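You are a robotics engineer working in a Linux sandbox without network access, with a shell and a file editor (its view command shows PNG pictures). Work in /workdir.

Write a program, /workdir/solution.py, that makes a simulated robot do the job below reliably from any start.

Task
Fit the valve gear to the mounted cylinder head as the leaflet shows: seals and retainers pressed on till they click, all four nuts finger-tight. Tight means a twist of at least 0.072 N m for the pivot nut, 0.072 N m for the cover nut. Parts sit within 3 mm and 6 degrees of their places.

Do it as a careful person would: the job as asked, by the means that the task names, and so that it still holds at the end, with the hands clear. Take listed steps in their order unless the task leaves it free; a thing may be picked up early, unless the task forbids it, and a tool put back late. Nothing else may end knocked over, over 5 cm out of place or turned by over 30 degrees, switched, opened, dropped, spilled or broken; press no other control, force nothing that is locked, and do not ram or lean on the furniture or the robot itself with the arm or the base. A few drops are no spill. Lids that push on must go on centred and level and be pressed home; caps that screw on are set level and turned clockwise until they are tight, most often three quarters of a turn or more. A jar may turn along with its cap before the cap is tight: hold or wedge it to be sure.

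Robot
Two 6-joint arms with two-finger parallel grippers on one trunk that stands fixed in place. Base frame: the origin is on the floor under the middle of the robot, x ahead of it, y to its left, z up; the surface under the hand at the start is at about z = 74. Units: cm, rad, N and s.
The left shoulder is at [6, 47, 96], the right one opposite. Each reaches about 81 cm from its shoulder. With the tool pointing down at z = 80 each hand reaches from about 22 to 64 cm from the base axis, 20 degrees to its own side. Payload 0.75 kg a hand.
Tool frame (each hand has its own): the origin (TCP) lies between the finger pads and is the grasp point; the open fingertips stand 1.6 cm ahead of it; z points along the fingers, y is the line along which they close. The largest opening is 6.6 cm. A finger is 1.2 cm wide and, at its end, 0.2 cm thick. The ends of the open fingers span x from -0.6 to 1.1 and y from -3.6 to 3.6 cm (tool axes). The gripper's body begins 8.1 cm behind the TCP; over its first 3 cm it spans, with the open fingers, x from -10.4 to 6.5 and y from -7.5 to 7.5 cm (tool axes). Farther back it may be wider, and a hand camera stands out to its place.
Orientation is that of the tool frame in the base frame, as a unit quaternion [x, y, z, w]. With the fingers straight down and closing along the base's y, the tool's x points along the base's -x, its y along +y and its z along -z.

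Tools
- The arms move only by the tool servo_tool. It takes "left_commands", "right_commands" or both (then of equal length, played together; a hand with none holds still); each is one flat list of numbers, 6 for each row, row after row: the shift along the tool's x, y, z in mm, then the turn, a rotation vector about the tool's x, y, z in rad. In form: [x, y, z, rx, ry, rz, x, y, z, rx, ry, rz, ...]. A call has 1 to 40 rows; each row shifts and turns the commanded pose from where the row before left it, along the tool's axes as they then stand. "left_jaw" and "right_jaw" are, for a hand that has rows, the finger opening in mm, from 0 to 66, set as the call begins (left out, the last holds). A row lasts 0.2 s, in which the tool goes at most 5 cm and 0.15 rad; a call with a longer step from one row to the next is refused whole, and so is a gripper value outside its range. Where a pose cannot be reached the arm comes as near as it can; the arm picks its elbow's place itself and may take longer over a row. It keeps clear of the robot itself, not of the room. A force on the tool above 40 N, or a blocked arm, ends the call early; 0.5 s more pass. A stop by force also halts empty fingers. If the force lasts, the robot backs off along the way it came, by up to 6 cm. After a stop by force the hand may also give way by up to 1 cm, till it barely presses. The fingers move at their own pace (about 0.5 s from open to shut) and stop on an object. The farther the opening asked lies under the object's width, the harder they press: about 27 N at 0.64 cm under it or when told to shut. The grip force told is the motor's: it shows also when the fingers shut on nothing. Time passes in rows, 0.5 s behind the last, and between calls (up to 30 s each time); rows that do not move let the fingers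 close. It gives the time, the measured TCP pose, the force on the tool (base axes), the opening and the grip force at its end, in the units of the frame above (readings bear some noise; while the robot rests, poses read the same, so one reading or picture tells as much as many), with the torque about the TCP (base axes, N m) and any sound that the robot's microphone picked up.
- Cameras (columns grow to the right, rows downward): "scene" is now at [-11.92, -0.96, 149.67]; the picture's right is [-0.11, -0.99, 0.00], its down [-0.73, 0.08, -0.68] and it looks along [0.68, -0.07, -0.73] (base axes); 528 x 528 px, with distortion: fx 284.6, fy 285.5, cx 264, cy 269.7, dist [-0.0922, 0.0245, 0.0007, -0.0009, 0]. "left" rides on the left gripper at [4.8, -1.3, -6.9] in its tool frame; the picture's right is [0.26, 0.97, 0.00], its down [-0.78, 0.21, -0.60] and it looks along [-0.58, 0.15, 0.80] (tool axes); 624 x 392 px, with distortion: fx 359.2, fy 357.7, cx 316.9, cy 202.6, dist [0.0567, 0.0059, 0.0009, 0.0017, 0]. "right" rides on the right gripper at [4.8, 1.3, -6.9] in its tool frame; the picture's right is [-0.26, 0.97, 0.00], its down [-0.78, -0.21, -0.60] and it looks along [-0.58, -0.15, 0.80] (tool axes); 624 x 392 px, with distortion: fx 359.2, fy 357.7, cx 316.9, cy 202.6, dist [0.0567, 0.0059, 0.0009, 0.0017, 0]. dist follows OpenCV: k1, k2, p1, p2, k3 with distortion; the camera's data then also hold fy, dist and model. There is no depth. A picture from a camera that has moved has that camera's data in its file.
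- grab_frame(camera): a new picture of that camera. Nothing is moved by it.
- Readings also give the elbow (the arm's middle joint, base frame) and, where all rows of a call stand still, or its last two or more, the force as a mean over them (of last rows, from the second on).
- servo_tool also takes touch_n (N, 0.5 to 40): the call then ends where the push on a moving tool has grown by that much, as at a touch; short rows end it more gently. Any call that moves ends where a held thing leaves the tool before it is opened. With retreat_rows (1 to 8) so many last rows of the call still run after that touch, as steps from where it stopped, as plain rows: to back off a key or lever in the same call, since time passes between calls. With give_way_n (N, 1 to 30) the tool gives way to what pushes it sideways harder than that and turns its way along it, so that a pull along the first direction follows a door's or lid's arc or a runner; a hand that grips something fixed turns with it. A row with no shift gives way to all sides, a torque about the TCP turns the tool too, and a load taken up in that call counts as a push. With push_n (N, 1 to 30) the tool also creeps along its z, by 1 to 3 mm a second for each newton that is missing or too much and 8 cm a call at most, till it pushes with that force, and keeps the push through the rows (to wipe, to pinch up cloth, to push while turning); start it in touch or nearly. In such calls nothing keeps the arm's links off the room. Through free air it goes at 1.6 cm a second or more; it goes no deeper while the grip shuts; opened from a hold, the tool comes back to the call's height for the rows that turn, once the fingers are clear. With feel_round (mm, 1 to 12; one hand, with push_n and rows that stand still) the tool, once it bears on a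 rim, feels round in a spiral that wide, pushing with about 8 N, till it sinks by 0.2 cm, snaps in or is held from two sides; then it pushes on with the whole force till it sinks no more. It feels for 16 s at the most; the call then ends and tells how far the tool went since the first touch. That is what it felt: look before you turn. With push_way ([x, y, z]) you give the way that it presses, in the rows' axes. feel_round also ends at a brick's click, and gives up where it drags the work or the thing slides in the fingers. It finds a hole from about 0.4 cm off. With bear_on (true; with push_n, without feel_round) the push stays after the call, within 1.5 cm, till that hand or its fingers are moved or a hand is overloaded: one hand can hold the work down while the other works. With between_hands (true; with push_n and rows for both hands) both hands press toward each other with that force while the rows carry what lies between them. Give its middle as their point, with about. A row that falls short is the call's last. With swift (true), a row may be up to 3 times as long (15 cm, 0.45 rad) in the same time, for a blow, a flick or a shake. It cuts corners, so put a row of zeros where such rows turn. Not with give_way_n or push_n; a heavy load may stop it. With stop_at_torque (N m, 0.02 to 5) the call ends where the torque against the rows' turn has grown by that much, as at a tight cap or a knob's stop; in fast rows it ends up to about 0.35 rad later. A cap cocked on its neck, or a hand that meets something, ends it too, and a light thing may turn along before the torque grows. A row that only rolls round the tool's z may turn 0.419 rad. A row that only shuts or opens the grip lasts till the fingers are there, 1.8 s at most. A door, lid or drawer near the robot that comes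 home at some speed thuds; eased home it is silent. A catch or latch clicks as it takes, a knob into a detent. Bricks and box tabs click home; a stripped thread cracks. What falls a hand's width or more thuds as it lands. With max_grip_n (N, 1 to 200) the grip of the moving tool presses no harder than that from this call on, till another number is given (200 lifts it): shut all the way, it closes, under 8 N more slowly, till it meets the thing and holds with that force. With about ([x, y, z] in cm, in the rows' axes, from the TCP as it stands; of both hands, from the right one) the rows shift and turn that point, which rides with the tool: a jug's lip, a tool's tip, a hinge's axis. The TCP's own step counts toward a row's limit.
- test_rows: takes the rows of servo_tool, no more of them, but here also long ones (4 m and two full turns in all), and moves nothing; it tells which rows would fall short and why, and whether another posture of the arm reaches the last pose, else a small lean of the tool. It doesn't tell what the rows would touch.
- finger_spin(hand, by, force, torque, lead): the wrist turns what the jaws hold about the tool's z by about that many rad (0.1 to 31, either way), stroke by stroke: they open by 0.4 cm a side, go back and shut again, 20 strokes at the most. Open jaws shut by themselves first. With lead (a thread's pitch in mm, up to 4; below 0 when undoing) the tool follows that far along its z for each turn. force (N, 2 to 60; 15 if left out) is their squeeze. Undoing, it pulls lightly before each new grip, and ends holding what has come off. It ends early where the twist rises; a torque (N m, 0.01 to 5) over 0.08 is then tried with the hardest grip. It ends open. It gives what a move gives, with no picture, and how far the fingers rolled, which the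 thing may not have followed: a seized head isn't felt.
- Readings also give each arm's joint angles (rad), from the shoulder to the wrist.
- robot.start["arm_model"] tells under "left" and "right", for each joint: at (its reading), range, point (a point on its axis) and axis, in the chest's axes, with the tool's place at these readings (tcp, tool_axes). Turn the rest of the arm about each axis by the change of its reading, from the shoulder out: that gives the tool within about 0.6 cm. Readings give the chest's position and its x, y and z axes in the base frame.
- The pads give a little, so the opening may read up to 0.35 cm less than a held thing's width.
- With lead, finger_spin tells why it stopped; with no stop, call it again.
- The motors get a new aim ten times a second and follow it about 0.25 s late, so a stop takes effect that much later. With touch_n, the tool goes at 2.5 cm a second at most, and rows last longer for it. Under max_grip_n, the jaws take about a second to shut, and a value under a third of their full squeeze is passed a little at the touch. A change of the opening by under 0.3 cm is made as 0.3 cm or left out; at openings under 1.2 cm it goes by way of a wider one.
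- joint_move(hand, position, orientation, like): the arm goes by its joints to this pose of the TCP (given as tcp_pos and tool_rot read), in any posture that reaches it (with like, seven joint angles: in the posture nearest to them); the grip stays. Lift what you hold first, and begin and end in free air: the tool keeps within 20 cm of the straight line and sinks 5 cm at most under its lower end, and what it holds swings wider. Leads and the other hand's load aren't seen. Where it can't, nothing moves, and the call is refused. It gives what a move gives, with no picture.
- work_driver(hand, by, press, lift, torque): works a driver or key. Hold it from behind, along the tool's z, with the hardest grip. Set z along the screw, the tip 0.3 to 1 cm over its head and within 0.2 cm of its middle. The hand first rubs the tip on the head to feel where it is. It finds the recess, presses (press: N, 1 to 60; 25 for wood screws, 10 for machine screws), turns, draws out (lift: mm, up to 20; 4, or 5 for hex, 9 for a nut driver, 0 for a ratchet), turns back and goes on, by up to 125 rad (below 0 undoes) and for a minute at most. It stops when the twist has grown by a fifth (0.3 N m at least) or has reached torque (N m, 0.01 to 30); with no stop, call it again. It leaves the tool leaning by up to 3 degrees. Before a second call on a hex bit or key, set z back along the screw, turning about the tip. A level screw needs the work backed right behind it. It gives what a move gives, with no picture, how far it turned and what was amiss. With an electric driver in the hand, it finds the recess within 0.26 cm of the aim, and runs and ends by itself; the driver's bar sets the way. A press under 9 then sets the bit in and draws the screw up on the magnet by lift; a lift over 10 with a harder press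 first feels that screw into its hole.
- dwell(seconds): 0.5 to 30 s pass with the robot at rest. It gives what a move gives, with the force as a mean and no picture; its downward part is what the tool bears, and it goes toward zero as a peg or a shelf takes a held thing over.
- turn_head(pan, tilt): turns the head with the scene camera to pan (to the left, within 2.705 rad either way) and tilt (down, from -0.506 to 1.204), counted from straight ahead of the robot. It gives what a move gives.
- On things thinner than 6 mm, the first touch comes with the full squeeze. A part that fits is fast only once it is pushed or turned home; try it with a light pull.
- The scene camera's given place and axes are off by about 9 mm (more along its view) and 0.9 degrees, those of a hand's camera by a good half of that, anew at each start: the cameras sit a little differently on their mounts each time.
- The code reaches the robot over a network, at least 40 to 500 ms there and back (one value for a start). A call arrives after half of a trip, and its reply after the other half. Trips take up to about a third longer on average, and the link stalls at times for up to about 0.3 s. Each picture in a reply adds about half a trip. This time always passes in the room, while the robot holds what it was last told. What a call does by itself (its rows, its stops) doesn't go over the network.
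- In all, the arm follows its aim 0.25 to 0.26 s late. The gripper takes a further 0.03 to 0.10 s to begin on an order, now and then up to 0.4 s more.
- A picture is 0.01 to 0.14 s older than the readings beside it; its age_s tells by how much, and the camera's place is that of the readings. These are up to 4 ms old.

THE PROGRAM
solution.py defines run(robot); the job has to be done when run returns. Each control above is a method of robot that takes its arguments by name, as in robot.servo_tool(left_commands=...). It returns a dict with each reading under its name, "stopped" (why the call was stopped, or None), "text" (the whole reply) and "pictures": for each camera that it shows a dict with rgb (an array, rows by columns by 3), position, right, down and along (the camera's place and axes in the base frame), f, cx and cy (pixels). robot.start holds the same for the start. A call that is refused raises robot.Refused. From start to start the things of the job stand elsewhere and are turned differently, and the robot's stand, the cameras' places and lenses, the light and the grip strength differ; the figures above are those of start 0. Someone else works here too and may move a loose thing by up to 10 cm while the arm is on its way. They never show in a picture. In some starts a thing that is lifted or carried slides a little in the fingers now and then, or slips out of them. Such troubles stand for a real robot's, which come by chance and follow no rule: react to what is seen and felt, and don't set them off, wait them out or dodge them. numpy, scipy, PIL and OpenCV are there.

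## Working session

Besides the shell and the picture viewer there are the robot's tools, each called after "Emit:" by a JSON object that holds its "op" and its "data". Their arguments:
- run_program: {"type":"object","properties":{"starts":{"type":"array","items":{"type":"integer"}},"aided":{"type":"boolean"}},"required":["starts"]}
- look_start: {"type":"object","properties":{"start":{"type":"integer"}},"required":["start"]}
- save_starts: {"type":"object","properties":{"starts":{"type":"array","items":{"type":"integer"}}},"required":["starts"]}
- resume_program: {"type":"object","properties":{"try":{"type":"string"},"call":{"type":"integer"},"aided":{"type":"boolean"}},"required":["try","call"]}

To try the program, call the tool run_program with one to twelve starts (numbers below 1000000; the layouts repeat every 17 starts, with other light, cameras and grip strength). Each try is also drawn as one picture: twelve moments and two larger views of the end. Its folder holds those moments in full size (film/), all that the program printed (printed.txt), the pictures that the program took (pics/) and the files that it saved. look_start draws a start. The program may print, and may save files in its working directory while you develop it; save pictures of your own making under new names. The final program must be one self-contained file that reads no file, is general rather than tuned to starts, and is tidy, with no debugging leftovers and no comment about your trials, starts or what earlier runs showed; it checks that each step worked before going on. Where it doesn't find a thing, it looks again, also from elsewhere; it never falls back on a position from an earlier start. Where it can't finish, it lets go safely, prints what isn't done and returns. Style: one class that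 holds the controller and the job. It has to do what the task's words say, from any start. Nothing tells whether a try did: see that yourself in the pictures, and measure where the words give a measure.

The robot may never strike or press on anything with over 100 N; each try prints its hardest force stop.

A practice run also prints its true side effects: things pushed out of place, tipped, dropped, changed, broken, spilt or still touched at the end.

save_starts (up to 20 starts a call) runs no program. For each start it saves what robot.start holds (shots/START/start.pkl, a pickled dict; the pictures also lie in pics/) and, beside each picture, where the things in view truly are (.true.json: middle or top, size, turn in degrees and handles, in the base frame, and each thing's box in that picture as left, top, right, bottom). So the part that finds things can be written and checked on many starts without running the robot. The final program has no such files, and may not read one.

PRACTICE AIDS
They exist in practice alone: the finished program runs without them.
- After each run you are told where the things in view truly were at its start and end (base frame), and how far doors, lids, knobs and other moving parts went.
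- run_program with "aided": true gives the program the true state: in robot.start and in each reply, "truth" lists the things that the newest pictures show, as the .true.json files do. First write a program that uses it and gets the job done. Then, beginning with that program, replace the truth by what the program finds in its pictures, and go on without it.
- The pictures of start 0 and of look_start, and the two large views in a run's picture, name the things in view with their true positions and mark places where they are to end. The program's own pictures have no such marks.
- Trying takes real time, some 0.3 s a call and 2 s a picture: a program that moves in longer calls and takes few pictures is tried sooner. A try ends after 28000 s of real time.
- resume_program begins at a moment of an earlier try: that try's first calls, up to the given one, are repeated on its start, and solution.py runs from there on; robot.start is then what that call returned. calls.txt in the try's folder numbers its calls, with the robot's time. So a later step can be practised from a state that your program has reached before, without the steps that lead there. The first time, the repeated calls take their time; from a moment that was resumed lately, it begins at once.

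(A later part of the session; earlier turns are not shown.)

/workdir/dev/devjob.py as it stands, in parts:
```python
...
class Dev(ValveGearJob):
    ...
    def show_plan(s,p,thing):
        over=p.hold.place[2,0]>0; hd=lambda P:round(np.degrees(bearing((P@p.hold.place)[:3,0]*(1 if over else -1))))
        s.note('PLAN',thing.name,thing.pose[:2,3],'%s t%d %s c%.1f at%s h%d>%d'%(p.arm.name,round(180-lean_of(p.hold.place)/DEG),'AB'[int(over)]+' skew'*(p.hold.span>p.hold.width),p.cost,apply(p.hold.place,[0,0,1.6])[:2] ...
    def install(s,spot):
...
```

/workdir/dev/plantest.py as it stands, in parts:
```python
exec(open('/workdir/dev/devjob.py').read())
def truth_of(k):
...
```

```bash
cd /workdir; cat src/e_drive.py src/f_see.py
```

```text
# ----------------------------------------------------------------------------- the job

# A joint trails its command by bias + way * play + load * sag + way * |load| * drag (degrees, N m).
LAG = np.array([[0, 0.14, 0, 0], [0, 0.45, -0.13, 0.06], [0, 0.42, -0.05, 0], [0, 0.15, -0.6, 0], [0, 0.2, -0.3, 0],
                [0, 0.12, 0, 0]]) * DEG
LAG_SPREAD = np.array([[0.1, 0.05, 0, 0], [0.4, 0.25, 0.04, 0.03], [0.3, 0.2, 0.06, 0.02], [0.15, 0.05, 0.3, 0],
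                       [0.2, 0.08, 0.3, 0], [0.2, 0.05, 0, 0]]) * DEG
LAG_NOISE = np.array([0.06, 0.1, 0.13, 0.12, 0.13, 0.14]) * DEG
COMMAND_NOISE = np.repeat([0.07, 0.15 * DEG], 3)
GIVE = np.array([0.33, 0.33, 0.3, 0.6, 0.55, 1.0]) * DEG

# What the readings miss: six joint offsets, three joints' bending, the base's place, the hand's seat.
ERROR_SPREAD = np.r_[np.array([1.2, 1.2, 1.5, 4, 4, 5, 0.05, 0.1, 0.3]) * DEG, [0.15] * 3, [0.08] * 3, [0.3 * DEG] * 3]
BENDING = [1, 2, 4]

# The hands keep ahead of this x while they are below this z.
TRUNK = (18.2, 86.3)


class Trouble(Exception):
    pass


class ValveGearJob:
    """Drives both arms by their cameras and fits the valve gear, part by part."""

    def __init__(self, robot):
        self.robot, self.reply, self.sounds = robot, robot.start, []
        self.forms = part_forms()
        self.clouds = {name: cloud_of(form) for name, form in self.forms.items()}
        self.shell = cloud_of(shape(fingers_form(6.6, True).solids[-4:]), 1.5)
        self.things, self.sightings, self.seats, self.head = [], [], assembly(None), None
        self.shunned, self.tried, self.lost_at, self.dropped = collections.Counter(), None, None, set()
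        self.arms = [self.new_arm(name, 18 * k) for k, name in enumerate(("left", "right"))]
        self.belief = np.diag(np.tile(ERROR_SPREAD, 2) ** 2)
        self.take_in(robot.start)

    def new_arm(self, name, first):
        start = self.robot.start
        links = links_of(start["arm_model"][name], np.array(start["chest position"]))
        mount = inv(self.read_pose(start, name)) @ view_of(start["pictures"][name]).read
        return Record(name=name, links=links, side=np.sign(links.shoulder[1]), mount=mount, error=np.zeros(18),
                      slots=np.arange(first, first + 18), lag=LAG.copy(), lag_cover=[np.diag(s ** 2) for s in LAG_SPREAD],
                      aim=None, command=None, way=np.zeros(6), synced=False, holds=None, parked=False, bench=np.array([150.0, 120.0, 84.0]))

    # ------------------------------------------------------------------------ readings

    @staticmethod
    def read_pose(reply, name):
        return pose(reply[name + "_tcp_pos"], axes=Rotation.from_quat(reply[name + "_tool_rot"]).as_matrix())

    def call(self, control, **arguments):
        try:
            reply = getattr(self.robot, control)(**arguments)
        except self.robot.Refused as refusal:
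            raise Trouble(f"the robot refused a call ({refusal})") from refusal
        self.take_in(reply)
        return reply

    def take_in(self, reply):
        self.reply = reply
        self.sounds += [word for word in ("click", "snap", "thud", "crack") if word in reply["text"]]
        weights = np.repeat([100, 700], 3)
        for arm in self.arms:
            q = np.array(reply[arm.name + "_joint angles"])[JOINTS] * arm.links.signs
            miss = step_between(forward(arm.links, q), self.read_pose(reply, arm.name)) * weights
            rates = jacobian_of(arm.links, q) * weights[:, None]
            arm.q = q + np.linalg.solve(rates.T @ rates + np.eye(6) * 1500 ** 2, rates.T @ miss)
            arm.opening, arm.squeeze = reply[arm.name + "_grip_width"], reply[arm.name + "_finger_force"]
            arm.force = np.array(reply.get(arm.name + "_mean force", reply[arm.name + "_contact_force"]))

    # ------------------------------------------------------------- where the hands truly are

    @staticmethod
    def joint_error(arm, q):
        error = arm.error[:6].copy()
        error[BENDING] += arm.error[6:9] * weight_on(arm.links, q)[BENDING]
        return error

    def tool(self, arm, q=None):
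        q = arm.q if q is None else q
        place = shifted(forward(arm.links, q + self.joint_error(arm, q)), arm.error[9:12])
        return place @ nudged(np.eye(4), arm.error[12:])

    def joints_for(self, arm, tool):
        """The joint readings at which the tool truly has this pose, or None if there are none."""
        q = inverse(arm.links, shifted(tool @ inv(nudged(np.eye(4), arm.error[12:])), -arm.error[9:12]))
        if q is not None:
            q = wrap(q - self.joint_error(arm, q - arm.error[:6]))
            if np.all((q > arm.links.limits[:, 0] + 0.02) & (q < arm.links.limits[:, 1] - 0.02)) and q[2] > 0.33:
                return q
        return None

    def joints_near(self, arm, tool):
        """Like joints_for, but leans the tool a little about its fingertips where that brings it within reach."""
        tip = apply(tool, [0, 0, 1.6])
        for angle in np.arange(0, 7, 1.5) * DEG:
            for axis in np.vstack([np.eye(3), -np.eye(3)]):
                swing = turn(axis * angle)
                q = self.joints_for(arm, pose(tip - swing @ tip, axes=swing) @ tool)
                if q is not None:
                    return q
        return None

    def error_rates(self, arm, q, point):
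        """How a pose seen at this point moves with each of the arm's errors."""
        tool, points, axes = forward(arm.links, q + self.joint_error(arm, q), True)
        joints = np.vstack([np.cross(axes, point - points).T, axes.T])
        return np.c_[joints, (joints * weight_on(arm.links, q))[:, BENDING], np.eye(6)[:, :3],
                     carried_to(point, tool[:3, 3]) @ np.kron(np.eye(2), tool[:3, :3])]

    # ------------------------------------------------------------------------- motion

    @staticmethod
    def lag_terms(arm, q, way):
        load = weight_on(arm.links, q)
        return np.c_[np.ones(6), way, load, way * np.abs(load)]

    def lag_at(self, arm, q, way):
        return np.sum(arm.lag * self.lag_terms(arm, q, way), 1)

    def resting_aim(self, arm):
        """The joint commands under which the arm stays where it is."""
        return arm.q + self.lag_at(arm, arm.q, np.zeros(6))

    @staticmethod
    def doubt_lag(arm):
        for cover, noise in zip(arm.lag_cover, LAG_NOISE):
            cover[0, 0] += (4 * noise) ** 2

    def learn_lag(self, arm, distance):
        """After a move through free air, updates how far each joint trails its command."""
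        terms = self.lag_terms(arm, arm.q, arm.way)
        noise = LAG_NOISE ** 2 + np.linalg.pinv(jacobian_of(arm.links, arm.q)) ** 2 @ COMMAND_NOISE ** 2
        for j, cover in enumerate(arm.lag_cover):
            cover[0, 0] += (LAG_NOISE[j] * (0.2 + 0.04 * min(distance, 25))) ** 2
            if abs(arm.way[j]) > 0.95:
                gain = cover @ terms[j] / (terms[j] @ cover @ terms[j] + noise[j])
                arm.lag[j] += gain * np.clip(arm.aim[j] - arm.q[j] - arm.lag[j] @ terms[j], -1.5 * DEG, 1.5 * DEG)
                cover -= np.outer(gain, terms[j] @ cover)
        arm.lag[:, 1] = arm.lag[:, 1].clip(0.3 * LAG[:, 1], 2.5 * LAG[:, 1])

    def sync(self, arm, q=None):
        """Commands the arm by an absolute pose, so that its command is known exactly again."""
        q = self.resting_aim(arm) if q is None else q
        place, arm.synced = forward(arm.links, q), True
        self.call("joint_move", hand=arm.name, position=place[:3, 3].tolist(),
                  orientation=Rotation.from_matrix(place[:3, :3]).as_quat().tolist(),
                  like=np.insert(q * arm.links.signs, 2, 0).tolist())
        arm.aim, arm.command = q, place

    def send(self, arm, aims, opening=None, **options):
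        """Plays joint commands, a row each; tells whether they ran through."""
        rows = []
        for aim in aims:
            start, goal = arm.command, forward(arm.links, aim)
            step = step_between(start, goal)
            count = int(max(norm(step[:3]) / 4.8, norm(step[3:]) / 0.145)) + 1
            for k in range(count):
                rest = inv(arm.command) @ nudged(start, step * (k + 1) / count)
                shift, swing = np.round(rest[:3, 3], 2), np.round(turn_vector(rest), 3)
                rows.append([*shift * 10, *swing])
                arm.command = arm.command @ pose(shift, axes=turn(swing))
        if opening is not None:
            options[arm.name + "_jaw"] = float(np.clip(opening * 10, 0, 66))
        arm.aim, arm.parked = aims[-1], False
        for first in range(0, len(rows), 40):
            reply = self.call("servo_tool", **{arm.name + "_commands": np.ravel(rows[first:first + 40]).tolist()}, **options)
            stopped = reply["stopped"] or "commanded pose" in reply["text"]
            if stopped:
                arm.aim, arm.synced = self.resting_aim(arm), False
                arm.command = forward(arm.links, arm.aim)
                self.doubt_lag(arm)
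            if arm.holds and ("left the tool" in reply["text"] or arm.opening < 0.4 * arm.holds.hold.width):
                self.tried = None
                raise Trouble(f"the {arm.holds.thing.name} has left the fingers")
            if stopped:
                return False
        return True

    def glide(self, arm, path, speed=4.0, free=True, push=None, pause=0, **options):
        """Moves through joint waypoints, leading each joint by its lag; speed is in cm a row."""
        path = np.array([arm.q, *path])
        poses = [forward(arm.links, q) for q in path]
        steps = np.array([step_between(a, b) for a, b in zip(poses, poses[1:])])
        lengths = np.max([np.linalg.norm(steps[:, :3], axis=1), np.linalg.norm(steps[:, 3:], axis=1) * 28,
                          np.abs(np.diff(path, axis=0)).max(1) * 24], 0)
        marks = np.r_[0, np.cumsum(lengths + 1e-9)]
        count = int(marks[-1] / speed + (2.5 if marks[-1] > 2 * speed else 1.0))
        pace = np.minimum(np.minimum(np.arange(count) + 0.6, count - np.arange(count) - 0.4), 2)
        middle, edge = self.lag_at(arm, arm.q, np.zeros(6)), self.lag_at(arm, arm.q, np.ones(6))
        moving = np.ptp(path, axis=0) > 0.35 * LAG_NOISE
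        way, last, aims = ((arm.aim - arm.q - middle) / (edge - middle)).clip(-1, 1), arm.q, []
        for mark in np.cumsum(pace) / pace.sum() * marks[-1]:
            q = np.array([np.interp(mark, marks, column) for column in path.T])
            way, last, lead = (way + (q - last) / (0.2 * LAG_NOISE)).clip(-1, 1) * moving, q, 0
            if push is not None:
                lead = GIVE * (jacobian_of(arm.links, q)[:3].T @ push) / 100
                way = (lead / (0.1 * DEG)).clip(-1, 1)
            aims.append(q + self.lag_at(arm, q, way) + lead)
        arm.way = way
        done = self.send(arm, [arm.aim] * pause + aims, **options)
        if free and push is None:
            if not done:
                raise Trouble("the arm was stopped on its way")
            self.learn_lag(arm, marks[-1])
        return done

    def line(self, arm, goals, start=None):
        """Joint waypoints along straight lines through the tool poses, or None if they leave the reach."""
        here, path = self.tool(arm) if start is None else start, []
        for goal in goals:
            step = step_between(here, goal)
            count = int(max(norm(step[:3]) / 1.0, norm(step[3:]) / 0.1)) + 1
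            path += [self.joints_near(arm, blend(here, goal, (k + 1) / count)) for k in range(count)]
            here = goal
        if any(q is None for q in path) or np.abs(np.diff([path[0], *path], axis=0)).max() > 0.8:
            return None
        return path

    def slide(self, arm, *goals, speed=1.5, **options):
        path = self.line(arm, goals)
        if path is None:
            raise Trouble("a pose is out of reach")
        return self.glide(arm, path, speed, **options)

    def wiggle(self, arm, goal, radius, loops):
        """Moves to a pose while the wrist draws small circles."""
        end, count = self.joints_near(arm, goal), 8 * loops
        if end is None:
            raise Trouble("a pose is out of reach")
        path, angles = np.linspace(arm.q, end, count + 1)[1:], np.arange(1, count + 1) * math.pi / 4
        swing = radius / arm.links.hand * np.minimum(np.minimum(angles / 4, (angles[-1] - angles) / 2), 1)
        path[:, 3] += swing * np.sin(angles) / max(math.sin(end[4]), 0.4)
        path[:, 4] += swing * np.cos(angles)
        return self.glide(arm, path, max(radius, norm(step_between(self.tool(arm), goal)[:3]) / count), free=False)

    def settle(self, arm, goal, across, height, point=(0, 0, 1.4), turned=1.2 * DEG, tries=5, free=True):
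        """Corrects the tool till a point that rides with it lies where the goal has it, asking less with each try."""
        for count in range(tries):
            here, slack = self.tool(arm), 1.25 ** count
            miss = (apply(goal, point) - apply(here, point)) / slack
            if norm(miss[:2]) < across and abs(miss[2]) < height and norm(step_between(here, goal)[3:]) < turned * slack:
                return
            end = self.joints_near(arm, goal)
            if count and norm(miss) > 0.25 and end is not None:
                arm.lag[:, 0] += 0.7 * (end - arm.q).clip(-1.5 * DEG, 1.5 * DEG)
                self.doubt_lag(arm)
            self.slide(arm, goal, speed=0.6, free=free)

    def grip(self, arm, opening, rows=3, **options):
        """Sets the fingers while the arm stays where it is."""
        return self.send(arm, [self.resting_aim(arm)] * rows, opening, **options)

    def shut(self, arm, force):
        """Closes the fingers with this force, and waits till they stand still."""
        for _ in range(8):
            was = arm.opening
            self.grip(arm, 0, 4, max_grip_n=force)
            if was - arm.opening < 0.03:
                break

    # ------------------------------------------------------------------------- seeing

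    def look(self, arm):
        """A hand's view; it also tells how a held thing lies in the fingers."""
        view = view_of(self.robot.grab_frame(camera=arm.name)["pictures"][arm.name])
        view.arm, view.q, view.opening = arm, arm.q.copy(), arm.opening
        view.held = [(fingers_form(round(arm.opening, 2)), inv(arm.mount))]
        view.pose, arm.view = self.tool(arm) @ arm.mount, view
        if arm.holds:
            view.shows_load = self.in_hand(view)
            view.held.append((arm.holds.thing.form, inv(arm.mount) @ arm.holds.place))
        return view

    def in_hand(self, view):
        """Finds how the held thing lies between the fingers; tells whether the picture shows it."""
        held, best = view.arm.holds, None
        tool, scale = self.tool(view.arm, view.q), min(held.thing.form.radius, 2)
        held.thing.pose = tool @ held.place
        carry = carried_to(held.thing.pose[:3, 3], apply(tool, [0, 0, 1.4]))
        for shift, swing in ((0.1, 1.5), (0.4, 6.0), (0.5, 15.0)):
            spread = np.r_[shift, 0.03, shift, np.array([0.5, swing, 0.5]) * DEG * scale]
            found = self.search(view, held.thing, carry @ spread_along(tool, spread) @ carry.T)
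            if best is None or found.score > best.score + 0.08:
                best = found
            if best.score > (0.6 if swing < 2 else 0.5) and best.surprise < 3:
                break
        if best.score > 0.35:
            held.place = inv(tool) @ best.pose
        return best.score > 0.35

    def find_mount(self, arm, views):
        """Finds the camera's place on the hand from the fingertips' outlines; tells whether they fit."""
        cover = spread_along(arm.mount, [0.7, 0.7, 1.2, *[0.6 * DEG] * 3])
        places = [pose(arm.mount[:3, 2] * shift) for shift in np.linspace(-2.2, 2.2, 19)]
        shown = [(Record(**{**vars(view), "pose": arm.mount, "held": []}), fingers_form(round(view.opening, 2)))
                 for view in views]
        starts = [fit(view, form, np.eye(4), cover, start=start).pose
                  for view, form in shown for start in sweep(view, form, places, 90, keep=4)]
        fits = max(([fit(view, form, np.eye(4), cover, reach=5, start=start) for view, form in shown] for start in starts),
                   key=lambda row: sum(f.score for f in row))
        self.note("fingers", np.array([f.score for f in fits]), np.array([f.pose[2, 3] for f in fits]))
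        if np.mean([f.score for f in fits]) < 0.55:
            return False
        info = np.linalg.inv(cover) + sum(f.info for f in fits)
        step = np.linalg.solve(info, sum(f.info @ step_between(np.eye(4), f.measured) for f in fits))
        arm.mount = inv(nudged(np.eye(4), step)) @ arm.mount
        for view in views:
            view.held = [(view.held[0][0], inv(arm.mount))]
            view.pose = self.tool(arm, view.q) @ arm.mount
        return True

    def new_thing(self, name, place, doubt=2.0, sure=1.0):
        """A thing that stands on the table about here."""
        toppled = lean_of(place) > 1
        height, tilt = (0.4, 0.08) if name == "gasket" else (0.05, 0.06) if toppled else (0.01, 0.001)
        turned = 1e-3 if PERIOD[name] == 0 and abs(place[2, 2]) > 0.99 else 0.15
        spread = np.array([doubt, doubt, height, tilt, tilt, turned])
        return Record(name=name, form=self.forms[name], pose=place, rest=place, spread=spread, slots=None, seat=None,
                      base=None, sure=sure)

    def forget(self, thing):
        """Strikes a thing, and what rests on it, from the list."""
        if thing:
            self.things = [other for other in self.things if other is not thing and other.base is not thing]
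            if thing.seat:
                thing.seat.part = None

    def lose(self, thing, dropped):
        """Notes that a thing has to be found anew, and whether it may have toppled."""
        self.forget(thing)
        self.lost_at = middle_of(thing)
        if dropped:
            self.dropped.add(thing.name)

    def sight_noise(self, view, thing):
        """What the arm's play and a picture's blur add to a sighting, as a covariance."""
        eye, point = view.pose[:3, 3], thing.pose[:3, 3]
        rates = carried_to(point, self.tool(view.arm, view.q)[:3, 3]) * np.repeat([0.035, 0.1 * DEG], 3)
        ray, pixel = point - eye, norm(point - eye) / (view.f * thing.form.radius)
        depth = np.r_[ray * 0.5 * pixel, 0, 0, 0]
        return rates @ rates.T + np.outer(depth, depth) + np.diag(np.repeat([0, pixel], 3) ** 2)

    def doubt_of(self, view, thing):
        """The covariance of the pose at which this view should show the thing."""
        rates = self.error_rates(view.arm, view.q, thing.pose[:3, 3])
        if thing.slots is None:
            cover = rates @ self.belief[np.ix_(view.arm.slots, view.arm.slots)] @ rates.T + np.diag(thing.spread ** 2)
        else:
            slots, rates = np.r_[view.arm.slots, thing.slots], np.c_[rates, -np.eye(6)]
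            cover = rates @ self.belief[np.ix_(slots, slots)] @ rates.T
        return 2 * (cover + self.sight_noise(view, thing))

    def blockers(self, view, thing):
        """The things that may stand between the camera and this one."""
        eye, middle = view.pose[:3, 3], middle_of(thing)
        out = []
        for other in self.things:
            to = middle_of(other) - eye
            along = np.clip(to @ unit(middle - eye), 0, norm(middle - eye))
            if other is not thing and norm(to - unit(middle - eye) * along) < other.form.radius + thing.form.radius:
                out.append((other.form, other.pose))
        return out

    def search(self, view, thing, cover):
        """The best fit of a thing's shape within its doubt."""
        ray = middle_of(thing) - view.pose[:3, 3]
        flat, size = np.eye(3) - np.outer(unit(ray), unit(ray)), thing.form.radius * view.f / norm(ray)
        across = math.sqrt(np.linalg.eigvalsh(flat @ cover[:3, :3] @ flat)[-1]) * view.f / norm(ray)
        depth = math.sqrt(unit(ray) @ cover[:3, :3] @ unit(ray))
        others, starts = self.blockers(view, thing), [thing.pose]
        if across > 4:
            shares = (0, -0.8, 0.8, -1.6, 1.6) if depth / norm(ray) * size > 2.5 else (0,)
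            places = [shifted(thing.pose, unit(ray) * depth * share) for share in shares]
            starts = sweep(view, thing.form, places, min(2.5 * across + 4, 110), others)
        fits = [fit(view, thing.form, thing.pose, cover, others, min(8.0, 3 + 2 * across), start) for start in starts]
        return max(fits, key=lambda f: f.score * min(f.length, 12) / 12 - 0.004 * f.surprise ** 2)

    def sight(self, view, thing, least):
        """Looks for a thing where it is believed to be; a sighting corrects it and the arm's errors."""
        view.pose = self.tool(view.arm, view.q) @ view.arm.mount
        if thing.name == "stand":
            thing.form = stand_form([rod.offset[1, 3] for rod in self.things if rod.base is thing])
        found = self.search(view, thing, self.doubt_of(view, thing))
        if found.score < least or found.length < 8 or found.surprise > 5:
            return None
        self.record(view, thing, found)
        return found

    def pose_in(self, view, thing):
        """The pose of the head or the stand as this very view shows it."""
        found = self.sight(view, thing, 0.3)
        return found.pose if found else thing.pose

    def record(self, view, thing, found):
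        spin = np.r_[0, 0, 0, thing.pose[:3, 2]] * (PERIOD[thing.name] == 0)
        noise = self.sight_noise(view, thing) + np.outer(spin, spin) + np.eye(6) * 1e-9
        weight = found.info - found.info @ np.linalg.solve(found.info + np.linalg.inv(noise), found.info)
        if thing.slots is None:
            thing.pose = thing.rest = nudged(thing.rest, step_between(thing.rest, found.pose) * [1, 1, 0, 0, 0, 1])
            thing.spread = np.r_[5, 5, thing.spread[2:]]
        relative = inv(view.pose) @ found.pose
        self.sightings.append(Record(arm=view.arm, q=view.q, thing=thing, weight=weight,
                                     relative=inv(view.pose) @ found.measured))
        self.calibrate()
        view.pose = self.tool(view.arm, view.q) @ view.arm.mount
        found.pose = view.pose @ relative

    def calibrate(self):
        """Solves for the arms' errors and the things' poses that explain all sightings best."""
        things = list({id(s.thing): s.thing for s in self.sightings}.values())
        for k, thing in enumerate(things):
            thing.slots = np.arange(6) + 36 + 6 * k
        stiffness = 1 / np.concatenate([ERROR_SPREAD, ERROR_SPREAD] + [thing.spread for thing in things]) ** 2
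        for _ in range(6):
            info = np.diag(stiffness)
            pull = -stiffness * np.concatenate([arm.error for arm in self.arms]
                                               + [step_between(thing.rest, thing.pose) for thing in things])
            for s in self.sightings:
                seen = self.tool(s.arm, s.q) @ s.arm.mount @ s.relative
                miss = step_between(s.thing.pose, seen)
                slots, rates = np.r_[s.arm.slots, s.thing.slots], np.c_[self.error_rates(s.arm, s.q, seen[:3, 3]), -np.eye(6)]
                s.misfit = math.sqrt(max(miss @ s.weight @ miss, 0))
                weighted = rates.T @ s.weight * min(1, 4 / (s.misfit + 1e-9))
                info[np.ix_(slots, slots)] += weighted @ rates
                pull[slots] -= weighted @ miss
            self.belief = np.linalg.inv(info)
            step = self.belief @ pull
            for arm in self.arms:
                arm.error = arm.error + step[arm.slots]
            for thing in things:
                thing.pose = nudged(thing.pose, step[thing.slots])
            if step @ info @ step < 1:
                break
        for thing in self.things:
            if thing.base:
                thing.pose = thing.base.pose @ thing.offset
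```

```bash
cd /workdir; python - <<'E'
s=open('dev/devjob.py').read()
s=s.replace("hd(p.start),hd(p.end))","hd(p.start),0 if p.end is None else hd(p.end))")
open('dev/devjob.py','w').write(s)
E
cat dev/plantest.py
```

```text
exec(open('/workdir/dev/devjob.py').read())
def truth_of(k):
    T={}
    for f in glob.glob(f'/workdir/shots/{k}/pics/*.true.json'):
        d=json.load(open(f)); T.update({str(t['centre']):t for t in (d if isinstance(d,list) else d.get('things',d))})
    for r in glob.glob('/workdir/runs/01[46]_start*'):
        if int(r.split('start')[1])%17==k:
            for f in sorted(glob.glob(r+'/v*.pkl'))[:8 if '014' in r else 99]: T.update({str(t['centre']):t for t in Loader(open(f,'rb')).load()['truth']})
    out=[]
    for t in T.values():
        if not any(o['name']==t['name'] and norm(np.subtract(o['centre'],t['centre']))<1 for o in out): out.append(t)
    return out
def setup(k):
    J=ValveGearJob(Record(start=pickle.load(open(f'/workdir/shots/{k}/start.pkl','rb')))); J.note=lambda *a:None
    R=truth_of(k); T=[from_truth(t) for t in R if t['name'] in NAME]; rods=[p[:3,3] for n,p in T if n=='rod']; c=np.mean(rods,0); c[2]=74
    if len(rods)==1: c[1]=round((c[1]-22-2)/5)*5+24
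    J.head=J.new_thing('head',pose(c+[9.5,-22,0])); J.things=[J.head,J.new_thing('stand',pose(c)),J.new_thing('sticks',J.head.pose@pose([3.1,-20.5,0]))]+[J.new_thing(n,p) for n,p in T]
    view=view_of(J.robot.start['pictures']['scene'],False); f=fit(view,head_form(),J.head.pose,[1.5,1.5,1,.02,.02,.02],reach=8); view.pose=J.head.pose@inv(f.pose)@view.pose
    b=J.spot_in_scene(view,"leaflet",[J.head.pose@pose([x,y,0],yaw*DEG) for x in(22,30) for y in(-12,0,12) for yaw in range(-20,21,4)],[2,2,.3,.01,.01,.1],24)
    J.things.append(J.new_thing('leaflet',b.pose))
    for t in J.things:
        if t.name=='rod': t.base=J.things[1]; t.offset=inv(t.base.pose)@t.pose
    J.seats=assembly(J.head)
    return J
if __name__=='__main__':
  for k in map(int,sys.argv[1:]):
    J=setup(k); print('== layout',k,J.head.pose[:2,3],len(J.things)-4,'parts'); T0=time.time()
    for step in [J.seats]:
        for spot in step:
            c=[t for t in J.things if t.name==spot.name and t.seat is None]
            if not c: t=J.new_thing(spot.name,J.head.pose@spot.place); t.seat=spot; J.things.append(t); continue
            thing=max(c,key=lambda t:t.pose[1,3]*np.sign(spot.place[1,3])); out=''; t0=time.time(); at=thing.pose[:2,3]-J.head.pose[:2,3]; worst=0
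            for leg in range(3):
                p=J.plan_carry(thing,spot)
                if p is None: out+=' NONE yaw %d'%np.degrees(yaw_of(thing.pose)); worst=99; break
                over=(p.hold.place[2,0]>0); tl=np.pi-lean_of(p.hold.place); hd=lambda P:round(np.degrees(bearing((P@p.hold.place)[:3,0]*(1 if over else -1)))); worst=max(worst,p.cost-2.5*(not p.final))
                out+=' [%s t%d %s c%.1f at%s h%d>%d'%(p.arm.name[0],round(tl/DEG),'AB'[int(over)]+' skew'*(p.hold.span>p.hold.width),p.cost,apply(p.hold.place,[0,0,1.6])[:2].round(1),hd(p.start),hd(p.end))
                if p.final: out+=' drop %.1f]'%(J.depth_for(p.end,p.hold.place,p.hold.width,spot,thing)[0]-spot.place[2,3]); break
                out+=' STAGE]'; thing.pose=p.end; thing.base=None
            thing.pose=J.head.pose@spot.place; thing.seat=spot
            spot.part=thing
            try:
                if spot.name in PRESSED: J.note=lambda *a:notes.append(a); notes=[]; J.shunned.clear(); J.plan_press(spot); out+=' PRESS %s h%d t%d c%.1f'%notes[0][1:]; worst=max(worst,notes[0][-1]+2); J.shunned.clear()
                if 'nut' in spot.name: p=J.plan_strokes(spot,1.35); out+=' STROKES %s t%d %s %d'%(p.arm.name[0],round(p.tilt/DEG),'AB'[p.over],round((p.first-p.last)/DEG)); worst=max(worst,p.tilt/DEG/8)
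            except Trouble as e: out+=str(e); worst=99
            if worst>4.5 or time.time()-t0>20: print('  %-9s %4.1fs'%(spot.name,time.time()-t0),at.round(1),out)
    print('  total %.0f s'%(time.time()-T0))
```

Emit:
{"op": "resume_program", "data": {"try": "029_start1", "call": 70, "aided": true}}

```text
start 1: the program ran to its end; ended at 681 s after 182 calls; force stops 0; side effects: none; picture: runs/031_start1/film.png
truly, at the start (base frame, cm): valve spring middle [51.9, 42.9, 75.5], turned -59.0 degrees; push rod middle [40.5, 46.0, 79.8], turned -90.0 degrees; rocker arm middle [61.1, 20.9, 74.5], turned -22.0 degrees; valve spring middle [56.6, 32.2, 75.5], turned -82.0 degrees; push rod middle [40.5, 42.0, 79.8], turned -90.0 degrees; rocker arm middle [43.0, 12.3, 74.5], turned 61.0 degrees; guide plate middle [41.6, -10.4, 74.8], turned 54.0 degrees; cork gasket middle [53.8, 4.4, 74.6], turned -90.0 degrees; rocker cover middle [58.9, 55.0, 77.5], turned 114.0 degrees; stem seal middle [38.2, 30.5, 74.4], turned -51.0 degrees; stem seal middle [43.6, 51.2, 74.4], turned -107.0 degrees; spring retainer middle [37.3, 23.1, 74.4], turned -61.0 degrees; spring retainer middle [33.8, 0.2, 74.4], turned -149.0 degrees; pivot nut middle [53.1, 36.5, 74.6], turned -144.0 degrees; pivot nut middle [31.6, 50.8, 74.6], turned -122.0 degrees; cover nut middle [36.6, 5.5, 74.5], turned 160.0 degrees
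truly, at the end (base frame, cm): valve spring middle [34.2, 14.7, 75.5], turned 172.0 degrees; push rod middle [40.5, 46.0, 79.8], turned -90.0 degrees; valve spring middle [56.6, 32.2, 75.5], turned -82.0 degrees; rocker arm middle [35.2, 31.8, 74.5], turned -105.0 degrees; guide plate middle [42.2, -10.5, 74.8], turned 53.0 degrees; cork gasket middle [53.8, 4.4, 74.6], turned -90.0 degrees; rocker cover middle [58.9, 55.0, 77.5], turned 114.0 degrees; spring retainer middle [37.3, 23.1, 74.4], turned -61.0 degrees; spring retainer middle [43.0, -1.9, 74.4], turned -80.0 degrees; pivot nut middle [53.1, 36.5, 74.6], turned -144.0 degrees; orange banded socket middle [31.3, -30.5, 75.5], turned -90.0 degrees; pink banded socket middle [36.7, -33.3, 75.5], turned -90.0 degrees; green banded socket middle [31.3, -36.1, 75.5], turned -90.0 degrees; yellow banded socket middle [36.7, -38.9, 75.5], turned -90.0 degrees; black banded socket middle [31.3, -41.7, 75.5], turned -90.0 degrees; call-out tray middle [54.5, -42.0, 75.4], turned -90.0 degrees
```

```bash
cd /workdir; grep -v "  v[0-9]" runs/031_start1/log.txt | cut -c1-260 | head -150
```

```text
244 #70 CHECKPOINT S call 70
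244 #70 PLAN seal [38.54 30.  ] left t35 A c1.3 at[0.2 0.2] h50>0 RIGHT
266 #78 gripped seal 1.19 30.0
282 #85 LAY seal 90 True
288 #87    finds [('retainer', np.float64(1.13), 0), ('seal', np.float64(1.05), 90), ('cover nut', np.float64(0.98), 0), ('cover nut', np.float64(0.94), 0), ('rocker', np.float64(0.82), 0)]
288 #87 explored left 65.38 {}
288 #87   truth [([35.2, 10.9, 74.7], 90, 149.0)] belief [(array([44.1, 50.8, 74.4]), 0, np.float64(1.08)), (array([35.5, 10.6, 74.6]), 90, np.float64(1.05))]
288 #87 PLAN seal [35.79 11.02] right t60 B c1.1 at[ 0.  -0.3] h-123>0 RIGHT
300 #90    stances seal [0.76 0.94] 90.0
303 #92    stances seal [0.55 1.01] 93.66
309 #96 gripped seal 1.19 30.6
325 #105    finds [('sticks', np.float64(0.58), 0), ('plate', np.float64(1.09), 0), ('seal', np.float64(1.11), 0), ('cover nut', np.float64(1.02), 0), ('retainer', np.float64(1.02), 0), ('cover nut', np.float64(1.0), 0), ('cover nut', np.float64(0.66), 0)]
325 #105 explored right 58.14 {}
325 #105   truth [([35.2, -7.0, 74.4], 0, -150.0)] belief [(array([44.1, 50.8, 74.4]), 0, np.float64(1.08)), (array([35.6, -7.3, 74.4]), 0, np.float64(1.11))]
325 #105 PLAN spring [52.28 42.51] left t30 B c0.9 at[-0.2  0. ] h170>0 RIGHT
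355 #114 gripped spring 2.2 29.5
371 #121 LAY spring 90 True
374 #123    finds [('rocker', np.float64(1.07), 0), ('retainer', np.float64(1.08), 0), ('retainer', np.float64(1.02), 0), ('spring', np.float64(0.97), 90), ('cover nut', np.float64(0.94), 0)]
374 #123 explored left 61.92 {}
374 #123   truth [([34.7, 14.8, 75.1], 90, -11.0)] belief [(array([57. , 31.7, 75.5]), 0, np.float64(1.03)), (array([35.1, 14.9, 75.1]), 90, np.float64(0.97))]
374 #123 PLAN spring [35.41 16.39] left t60 A c1.0 at[ 0.  -0.4] h-101>0 RIGHT
386 #125    stances spring [0.4  0.93] 90.0
389 #127    stances spring [0.52 0.51] 94.25
394 #131 gripped spring 2.2 29.7
408 #139   truth [([34.2, 14.7, 75.5], 0, 172.0)] belief [(array([57. , 31.7, 75.5]), 0, np.float64(1.03)), (array([34.6, 14.8, 75.5]), 0, 1.0)]
408 #139 PLAN retainer [34.2  0. ] right t45 B c8.4 at[-0.3  0.2] h150>0 RIGHT
427 #149 gripped retainer 2.25 30.4
442 #156 LAY retainer 180 True
446 #158    finds [('sticks', np.float64(0.76), 0), ('retainer', np.float64(1.12), 0), ('plate', np.float64(1.01), 0), ('rocker', np.float64(0.95), 0), ('cover nut', np.float64(0.99), 0), ('seal', np.float64(0.98), 0), ('spring', np.float64(0.96), 90)]
446 #158 explored right 71.11 {}
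446 #158   truth [([37.3, 23.1, 74.4], 0, -61.0), ([43.0, -1.9, 74.4], 180, -80.0)] belief [(array([37.8, 22.8, 74.4]), 0, np.float64(1.08)), (array([43.4, -2.2, 74.4]), 0, np.float64(1.12))]
446 #158 PLAN pivot nut [32.02 50.41] left t35 B c1.1 at[-0.2 -0.2] h-131>0 RIGHT
472 #167 gripped pivot nut 1.48 29.9
490 #174 LAY pivot nut 90 True
494 #176    finds [('plate', np.float64(0.93), 0), ('spring', np.float64(1.02), 0), ('retainer', np.float64(0.97), 0), ('pivot nut', np.float64(0.94), 90), ('cover nut', np.float64(0.94), 0), ('rocker', np.float64(0.8), 0)]
494 #176 explored left 60.22 {}
494 #176   truth [([32.5, 9.0, 74.7], 90, -112.0)] belief [(array([53.4, 36.2, 74.6]), 0, np.float64(1.01)), (array([32.8,  8.7, 74.7]), 90, np.float64(0.94))]
494 #176 PLAN pivot nut [32.22  8.73] left t55 B c1.1 at[-0.  -0.3] h1>0 RIGHT
502 #178    stances pivot nut [0.74 0.64] 90.0
502 #178 TROUBLE the pivot nut lies another way up than it seemed from afar
502 #178 CHECKPOINT t01 call 178
504 #179   truth [([32.5, 9.0, 74.7], 90, -112.0)] belief [(array([53.4, 36.2, 74.6]), 0, np.float64(1.01)), (array([32.8,  8.7, 74.6]), 0, np.float64(0.94))]
504 #179 PLAN cover nut [28.55 -7.44] right t45 B c9.1 at[-0.2  0.3] h146>0 RIGHT
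526 #188 gripped cover nut 1.37 30.0
540 #195 LAY cover nut 180 True
544 #197    finds [('sticks', np.float64(0.8), 0), ('plate', np.float64(1.04), 0), ('cover nut', np.float64(1.03), 0), ('seal', np.float64(0.99), 0), ('retainer', np.float64(0.96), 0), ('cover nut', np.float64(0.92), 105)]
544 #197 explored right 46.98 {}
544 #197   truth [([34.8, -12.3, 74.8], 106, -133.0), ([36.6, 5.5, 74.5], 0, 160.0)] belief [(array([37. ,  5. , 74.5]), 0, np.float64(1.06)), (array([ 35.2, -12.5,  74.8]), 105, np.float64(0.92))]
544 #197 PLAN cover nut [ 35.53 -12.92] right t65 B c1.7 at[-0.  -0.5] h128>0 RIGHT
554 #199    stances cover nut [0.69 0.71 0.77] 105.0
557 #201    stances cover nut [0.2  0.36 0.68] 104.86
562 #205 gripped cover nut 1.66 29.8
584 #214    finds [('sticks', np.float64(0.66), 0), ('plate', np.float64(1.08), 0), ('retainer', np.float64(1.1), 0), ('seal', np.float64(1.04), 0), ('cover nut', np.float64(1.03), 0), ('cover nut', np.float64(0.87), 0)]
584 #214 explored right 46.84 {}
584 #214   truth [([33.9, -12.9, 74.5], 0, -19.0), ([36.6, 5.5, 74.5], 0, 160.0)] belief [(array([37. ,  5. , 74.5]), 0, np.float64(1.06)), (array([ 34.3, -13.2,  74.5]), 0, np.float64(1.03))]
584 #214 PLAN rocker [43.54 12.01] left t10 A c3.6 at[-0.1  0. ] h-29>0 RIGHT
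603 #223 gripped rocker 1.58 30.1
619 #230 LAY rocker 90 True
627 #232    finds [('retainer', np.float64(1.2), 0), ('rocker', np.float64(1.04), 180), ('spring', np.float64(0.9), 0)]
627 #232 explored left 64.99 {}
627 #232   truth [([35.2, 31.8, 74.5], 0, -105.0)] belief [(array([61.5, 20.6, 74.5]), 0, np.float64(0.87)), (array([35.6, 31.5, 74.5]), 180, np.float64(1.04))]
627 #232 PLAN rocker [35.66 31.47] left t150 A c11.8 at[ 0.2 -0. ] h166>0 RIGHT
639 #234    stances rocker [1.01 0.63 0.56 0.99] 180.0
639 #234 TROUBLE the rocker lies otherwise than it seemed from afar
639 #234 CHECKPOINT t02 call 234
645 #236   truth [([35.2, 31.8, 74.5], 0, -105.0)] belief [(array([61.5, 20.6, 74.5]), 0, np.float64(0.87)), (array([35.5, 31.5, 74.5]), 176, np.float64(1.04))]
645 #236 PLAN rocker [35.61 31.53] left t146 B c11.3 at[ 0.3 -0. ] h165>0 RIGHT
652 #238    stances rocker [0.98 0.5  0.68 1.  ] 175.63
656 #240    stances rocker [1.06 0.44 0.53 0.89] 177.62
656 #240 TROUBLE the rocker lies another way up than it seemed from afar
656 #240 CHECKPOINT t03 call 240
663 #242   truth [([35.2, 31.8, 74.5], 0, -105.0)] belief [(array([61.5, 20.6, 74.5]), 0, np.float64(0.87)), (array([35.7, 31.4, 74.5]), 0, np.float64(1.06))]
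663 #242 PLAN plate [ 42.93 -11.6 ] right t45 B c8.7 at[ 1.1 -0.4] h54>0 RIGHT
679 #251 gripped plate 2.3 29.6
680 #252 TROUBLE the fingers missed the plate
680 #252 FAILED g of the above exception, another exception occurred:

Traceback (most recent call last):
  File "<string>", line 109, in main
  File "solution.py", line 4, in <lambda>
    TASK=lambda J:task_topple(J,[("seal",90),("spring",90),("retainer",180),("pivot nut",90),("cover nut",180),("rocker",90),("plate",180),("rocker",180)])
                  ~~~~~~~~~~~^^^^^^^^^^^^^^^^^^^^^^^^^^^^^^^^^^^^^^^^^^^^^^^^^^^^^^^^^^^^^^^^^^^^^^^^^^^^^^^^^^^^^^^^^^^^^^^^^^^^^^^^^^^^^^^^^^^^^^^^^^^^^^
  File "<string>", line 154, in task_topple
  File "<string>", line 119, in guarded
  File "<string>", line 84, in recover
  File "<string>", line 91, in save
AttributeError: Can't get local object 'lay.<locals>.slant'

680 #252 cpu 95.91
```

```bash
cd /workdir; grep -n "#15[6-9] \|#17[6-8] \|#23[2-9] \|#240 " runs/031_start1/log.txt | grep " v[0-9]" | cut -c1-160; ls runs/031_start1/v*.jpg | wc -l; cat src/b_view.py
```

```text
56:446 #158   v50 head score 0.86 len 58 sur 1.3 mm [0.5 2.1 0.1] deg [ 0.6 -0.1  0.1]
66:494 #176   v54 head score 0.86 len 107 sur 0.7 mm [-0.5  0.2 -0. ] deg [0.  0.3 0. ]
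108:627 #232   v67 head score 0.66 len 281 sur 1.1 mm [-0.8  0.7  0.5] deg [ 0.1  0.4 -0. ]
114:639 #234   v68 rocker score 0.69 len 140 sur 1.3 mm [-0.5  0.5 -1.6] deg [-0.9  4.6 -1. ]
115:639 #234   v68 head score 0.00 len 0 sur 0.0 mm [0. 0. 0.] deg [0. 0. 0.]
121:652 #238   v69 rocker score 0.71 len 115 sur 1.9 mm [ 0.7 -0.3 -2. ] deg [ 0.4 -2.7  0.7]
122:652 #238   v69 head score 0.73 len 275 sur 1.3 mm [-1.8  0.5  0.5] deg [-0.   0.3  0.1]
42


# ---------------------------------------------------------------------------- pictures

def view_of(picture, upright=True):
    """A picture without distortion (a hand's is also turned upright) and its camera's pose."""
    rgb = np.asarray(picture["rgb"])
    height, width = rgb.shape[:2]
    f, centre = float(picture["f"]), np.array([picture["cx"], picture["cy"]], float)
    lens = np.array([[f, 0, centre[0]], [0, picture.get("fy", f), centre[1]], [0, 0, 1]])
    plain = np.array([[f, 0, centre[0]], [0, f, centre[1]], [0, 0, 1]])
    maps = cv2.initUndistortRectifyMap(lens, np.array(picture.get("dist", np.zeros(5)), float), None, plain,
                                       (width, height), cv2.CV_32FC1)
    axes = Rotation.from_matrix(np.array([picture["right"], picture["down"], picture["along"]]).T).as_matrix()
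    if upright:
        maps = [np.ascontiguousarray(m[::-1, ::-1]) for m in maps]
        centre, axes = np.array([width - 1, height - 1]) - centre, axes * [-1, -1, 1]
    rgb = cv2.remap(rgb.astype(np.float32), *maps, cv2.INTER_CUBIC, borderMode=cv2.BORDER_REPLICATE).clip(0, 255)
    valid = (maps[0] > 2) & (maps[0] < width - 3) & (maps[1] > 2) & (maps[1] < height - 3)
    place = pose(picture["position"], axes=axes)
    return Record(f=f, centre=centre, size=np.array([width, height]), rgb=rgb, valid=valid, read=place, pose=place,
                  smooth=cv2.GaussianBlur(rgb, (0, 0), 0.6), held=[], slopes=None)


def project(view, points):
    local = apply(inv(view.pose), points)
    return local[..., :2] / np.maximum(local[..., 2:], 0.3) * view.f + view.centre


def rays_of(view, pixels):
    flat = (np.asarray(pixels, float) - view.centre) / view.f
    return np.concatenate([flat, np.ones_like(flat[..., :1])], -1) @ view.pose[:3, :3].T


def on_plane(view, pixels, z):
    rays = rays_of(view, pixels)
    return view.pose[:3, 3] + rays * ((z - view.pose[2, 3]) / np.minimum(rays[..., 2:], -1e-3))


def colours(view, pixels):
    pixels = np.asarray(pixels, np.float32)
    grid = pixels.reshape(-1, pixels.shape[-2], 2)
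    out = cv2.remap(view.smooth, grid[..., 0], grid[..., 1], cv2.INTER_CUBIC, borderMode=cv2.BORDER_REPLICATE)
    return out.reshape(*pixels.shape[:-1], 3)


def sees(view, points, others=(), margin=0.06):
    """Which points lie in the picture, clear of the hand and of the other (shape, pose) pairs."""
    spots = np.round(project(view, points)).astype(int)
    seen = np.all((spots >= 0) & (spots < view.size), -1) & ((points - view.pose[:3, 3]) @ view.pose[:3, 2] > 1)
    seen[seen] = view.valid[spots[seen, 1], spots[seen, 0]]
    blockers = [(form, view.pose @ place, margin) for form, place in view.held]
    for form, place, grow in blockers + [(form, place, -0.012) for form, place in others]:
        back, index = inv(place), np.flatnonzero(seen)
        seen[index] = ~hides(form, apply(back, view.pose[:3, 3]), apply(back, points[index]), grow)
    return seen


def outline(view, form, place, others=(), margin=0.06):
    """The edges of a shape that a view shows, and how they move in it with the shape's pose."""
    to_eye = apply(inv(place), view.pose[:3, 3]) - form.points
    rim = np.sum(to_eye * form.first, 1) * np.sum(to_eye * form.second, 1) < 0
    index = np.flatnonzero(rim | form.crease)
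    index = index[sees(view, apply(place, form.points[index]), [(form, place), *others], margin)]
    points, steps = apply(place, form.points[index]), form.steps[index] @ place[:3, :3].T
    along = project(view, points + steps / 2) - project(view, points - steps / 2)
    weights = np.minimum(np.linalg.norm(along, axis=1) / 4, 1) * np.where(rim[index], 1.0, 0.6)
    normals = unit(along)[:, ::-1] * [1, -1]
    local = apply(inv(view.pose), points)
    rate = np.c_[normals, -np.sum(normals * local[:, :2], 1) / local[:, 2]] * view.f / local[:, 2:]
    rate = rate @ view.pose[:3, :3].T
    return Record(index=index, pixels=project(view, points), along=unit(along), normals=normals, weights=weights,
                  jacobian=np.c_[rate, np.cross(points - place[:3, 3], rate)])


def edges_near(view, edge, reach, keep=5):
    """For each sample of an outline, where the picture has edges along its normal, and how clear they are."""
    offsets = np.arange(-reach - 1, reach + 1.01, 0.5)
    lines = edge.pixels[:, None] + edge.normals[:, None] * offsets[:, None]
    profile = np.mean([colours(view, lines + edge.along[:, None] * side) for side in (-1.3, 0, 1.3)], 0)
    slope = np.linalg.norm(profile[:, 2:] - profile[:, :-2], axis=2)
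    left, mid, right = slope[:, :-2], slope[:, 1:-1], slope[:, 2:]
    clear = mid / (1.6 + 0.03 * profile[:, 2:-2].mean(2))
    clear = np.where((mid > left) & (mid >= right), clear ** 2 / (1 + clear ** 2), 0)
    spots = offsets[2:-2] + 0.25 * ((left - right) / np.minimum(left - 2 * mid + right, -1e-6)).clip(-1, 1)
    best = np.argsort(-mid * (clear > 0), 1)[:, :keep]
    strength = np.take_along_axis(mid, best, 1)
    return (np.take_along_axis(spots, best, 1),
            np.take_along_axis(clear, best, 1) * (strength / np.maximum(strength[:, :1], 1e-6)) ** 0.25)


def match(spots, clear, moved, width):
    """Each sample's share of belief in the edges near it, their mean offset, and its best agreement."""
    belief = clear * np.exp(-0.5 * ((spots - moved[..., None]) / width) ** 2)
    total = belief.sum(-1)
    return total / (total + 0.25), np.sum(belief * spots, -1) / (total + 1e-12), belief.max(-1)


def fit(view, form, prior, spread, others=(), reach=8.0, start=None, tries=24, margin=0.06):
    """A shape's pose as a picture shows it, kept near a prior pose by the given spreads."""
    spread = np.asarray(spread, float)
    cover = np.diag(spread ** 2) if spread.ndim == 1 else spread
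    stiffness, place = np.linalg.inv(cover), prior if start is None else start
    for width_of_search in (reach, min(reach, 4.0), 2.5):
        edge = outline(view, form, place, others, margin)
        length = edge.weights.sum()
        if length < 3:
            return Record(pose=prior, measured=prior, score=0.0, length=0.0, info=np.zeros((6, 6)), surprise=0.0)
        spots, clear = edges_near(view, edge, width_of_search + 1)
        jacobian, home = edge.jacobian, step_between(place, prior)
        weights = edge.weights * min(0.6, 60 / length)
        motion = jacobian.T @ (jacobian * edge.weights[:, None]) / length
        root = np.linalg.cholesky(np.linalg.inv(stiffness + motion * 10 / width_of_search ** 2))
        steps = np.vstack([np.zeros(6), np.random.default_rng(0).normal(size=(tries - 1, 6)) @ root.T])
        for width in np.repeat(np.geomspace(max(width_of_search / 3.5, 0.9), 0.7, 5), 2):
            share, target, _ = match(spots, clear, steps @ jacobian.T, width)
            weighted = jacobian * (share * weights / width ** 2)[..., None]
            info = weighted.transpose(0, 2, 1) @ jacobian
            pull = np.einsum("hni,hn->hi", weighted, target) + stiffness @ home
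            steps = np.linalg.solve(info + stiffness, pull[..., None])[..., 0]
        agree = match(spots, clear, steps @ jacobian.T, 0.9)[2]
        best = np.argmax(agree @ weights - 0.25 * np.sum((steps - home) @ stiffness * (steps - home), 1))
        place, tries = nudged(place, steps[best]), 1
    away = step_between(prior, place)
    unbiased = nudged(place, np.linalg.solve(info[best] + 0.3 * stiffness, stiffness @ away))
    return Record(pose=place, measured=unbiased, score=float(agree[best] @ edge.weights / length), length=length,
                  info=info[best], surprise=math.sqrt(away @ stiffness @ away))


def slopes_of(view):
    """At half size, how clearly the picture has an edge at each pixel, for eight directions."""
    if view.slopes is None:
        across, down = (cv2.Sobel(view.smooth, cv2.CV_32F, *order, scale=1 / 8) for order in ((1, 0), (0, 1)))
        floor, view.slopes = 2.5 + 0.04 * view.smooth.mean(2), []
        for angle in np.arange(8) * math.pi / 8:
            normal = np.sum((across * math.cos(angle) + down * math.sin(angle)) ** 2, 2)
            skew = np.sum((down * math.cos(angle) - across * math.sin(angle)) ** 2, 2)
            slope = cv2.dilate(normal / (normal + 6 * skew + floor ** 2), np.ones((3, 3)))
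            slope = cv2.GaussianBlur(slope, (0, 0), 1.2)
            view.slopes.append(cv2.resize(slope - cv2.blur(slope, (21, 21)) * 0.7, None, fx=0.5, fy=0.5,
                                          interpolation=cv2.INTER_AREA))
    return view.slopes


def sweep(view, form, places, reach, others=(), keep=4):
    """The poses, each shifted across the view by up to reach pixels, at which the edges agree best."""
    half, found, out = int(reach / 2) + 1, [], []
    padded = [np.pad(slope, half + 1) for slope in slopes_of(view)]
    for place in places:
        edge = outline(view, form, place, others)
        total = np.zeros((2 * half + 1, 2 * half + 1), np.float32)
        bins = np.round(np.arctan2(edge.normals[:, 1], edge.normals[:, 0]) * 8 / math.pi).astype(int) % 8
        for (u, v), k, weight in zip(np.round((edge.pixels - 0.5) / 2).astype(int) + 1, bins, edge.weights):
            total += padded[k][v:v + 2 * half + 1, u:u + 2 * half + 1] * weight
        total /= edge.weights.sum() + 5
        peaks = np.argwhere(total == cv2.dilate(total, np.ones((5, 5))))
        for v, u in peaks[np.argsort(-total[peaks[:, 0], peaks[:, 1]])[:2]]:
            found.append((total[v, u], place, 2.0 * np.array([u - half, v - half])))
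    for _, place, shift in sorted(found, key=lambda item: -item[0])[:keep]:
        eye, middle = view.pose[:3, 3], apply(place, form.centre)
        swing = turn(np.cross(unit(middle - eye), unit(rays_of(view, project(view, middle) + shift))))
        out.append(pose(eye - swing @ eye, axes=swing) @ place)
    return out


def mask_of(view, form, place, grow=0.0):
    """The pixels that a shape covers."""
    mask, corners = np.zeros(view.valid.shape, bool), project(view, apply(place, form.corners))
    pad = 2 + grow * view.f / max(norm(apply(place, form.centre) - view.pose[:3, 3]) - form.radius, 3)
    (u0, v0), (u1, v1) = (np.clip(p, 0, view.size).astype(int) for p in (corners.min(0) - pad, corners.max(0) + pad))
    if u1 > u0 and v1 > v0:
        step = 2 if form.radius > 4 else 1
        pixels = np.stack(np.meshgrid(np.arange(u0, u1, step), np.arange(v0, v1, step)), -1)
        eye, back = view.pose[:3, 3], inv(place)
        hit = hides(form, apply(back, eye), apply(back, eye + 99 * rays_of(view, pixels.reshape(-1, 2))), grow)
        mask[v0:v1, u0:u1] = np.kron(hit.reshape(pixels.shape[:2]), np.ones((step, step), bool))[:v1 - v0, :u1 - u0]
    return mask


def hues_of(rgb, against):
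    """Greenness, blueness and brightness of colours against another."""
    logs = np.log((rgb + 8) / (against + 8))
    blue = logs[..., 2] - logs[..., 0]
    return logs[..., 1] - logs[..., 0] - 0.38 * blue, blue, logs.mean(-1)


def tints_of(view, bench):
    """For each tint, the pixels that have it, given roughly the bench's colour in this picture."""
    green, blue, _ = hues_of(view.smooth, bench)
    plain = np.where((view.open & (np.abs(green) < 0.07) & (np.abs(blue) < 0.3))[..., None], view.smooth, bench)
    hues = hues_of(view.smooth, cv2.medianBlur(np.round(plain).astype(np.uint8), 91).astype(np.float32))
    tints = {name: np.all([(value > low) & (value < high) for value, (low, high) in zip(hues, ranges)], 0)
             for name, ranges in TINTS.items()}
    tints["brass"] |= view.smooth.min(2) > 235
    return tints


def swell(mask, pixels):
    return cv2.dilate(mask.astype(np.uint8), cv2.getStructuringElement(cv2.MORPH_ELLIPSE, (2 * pixels + 1,) * 2)) > 0
```

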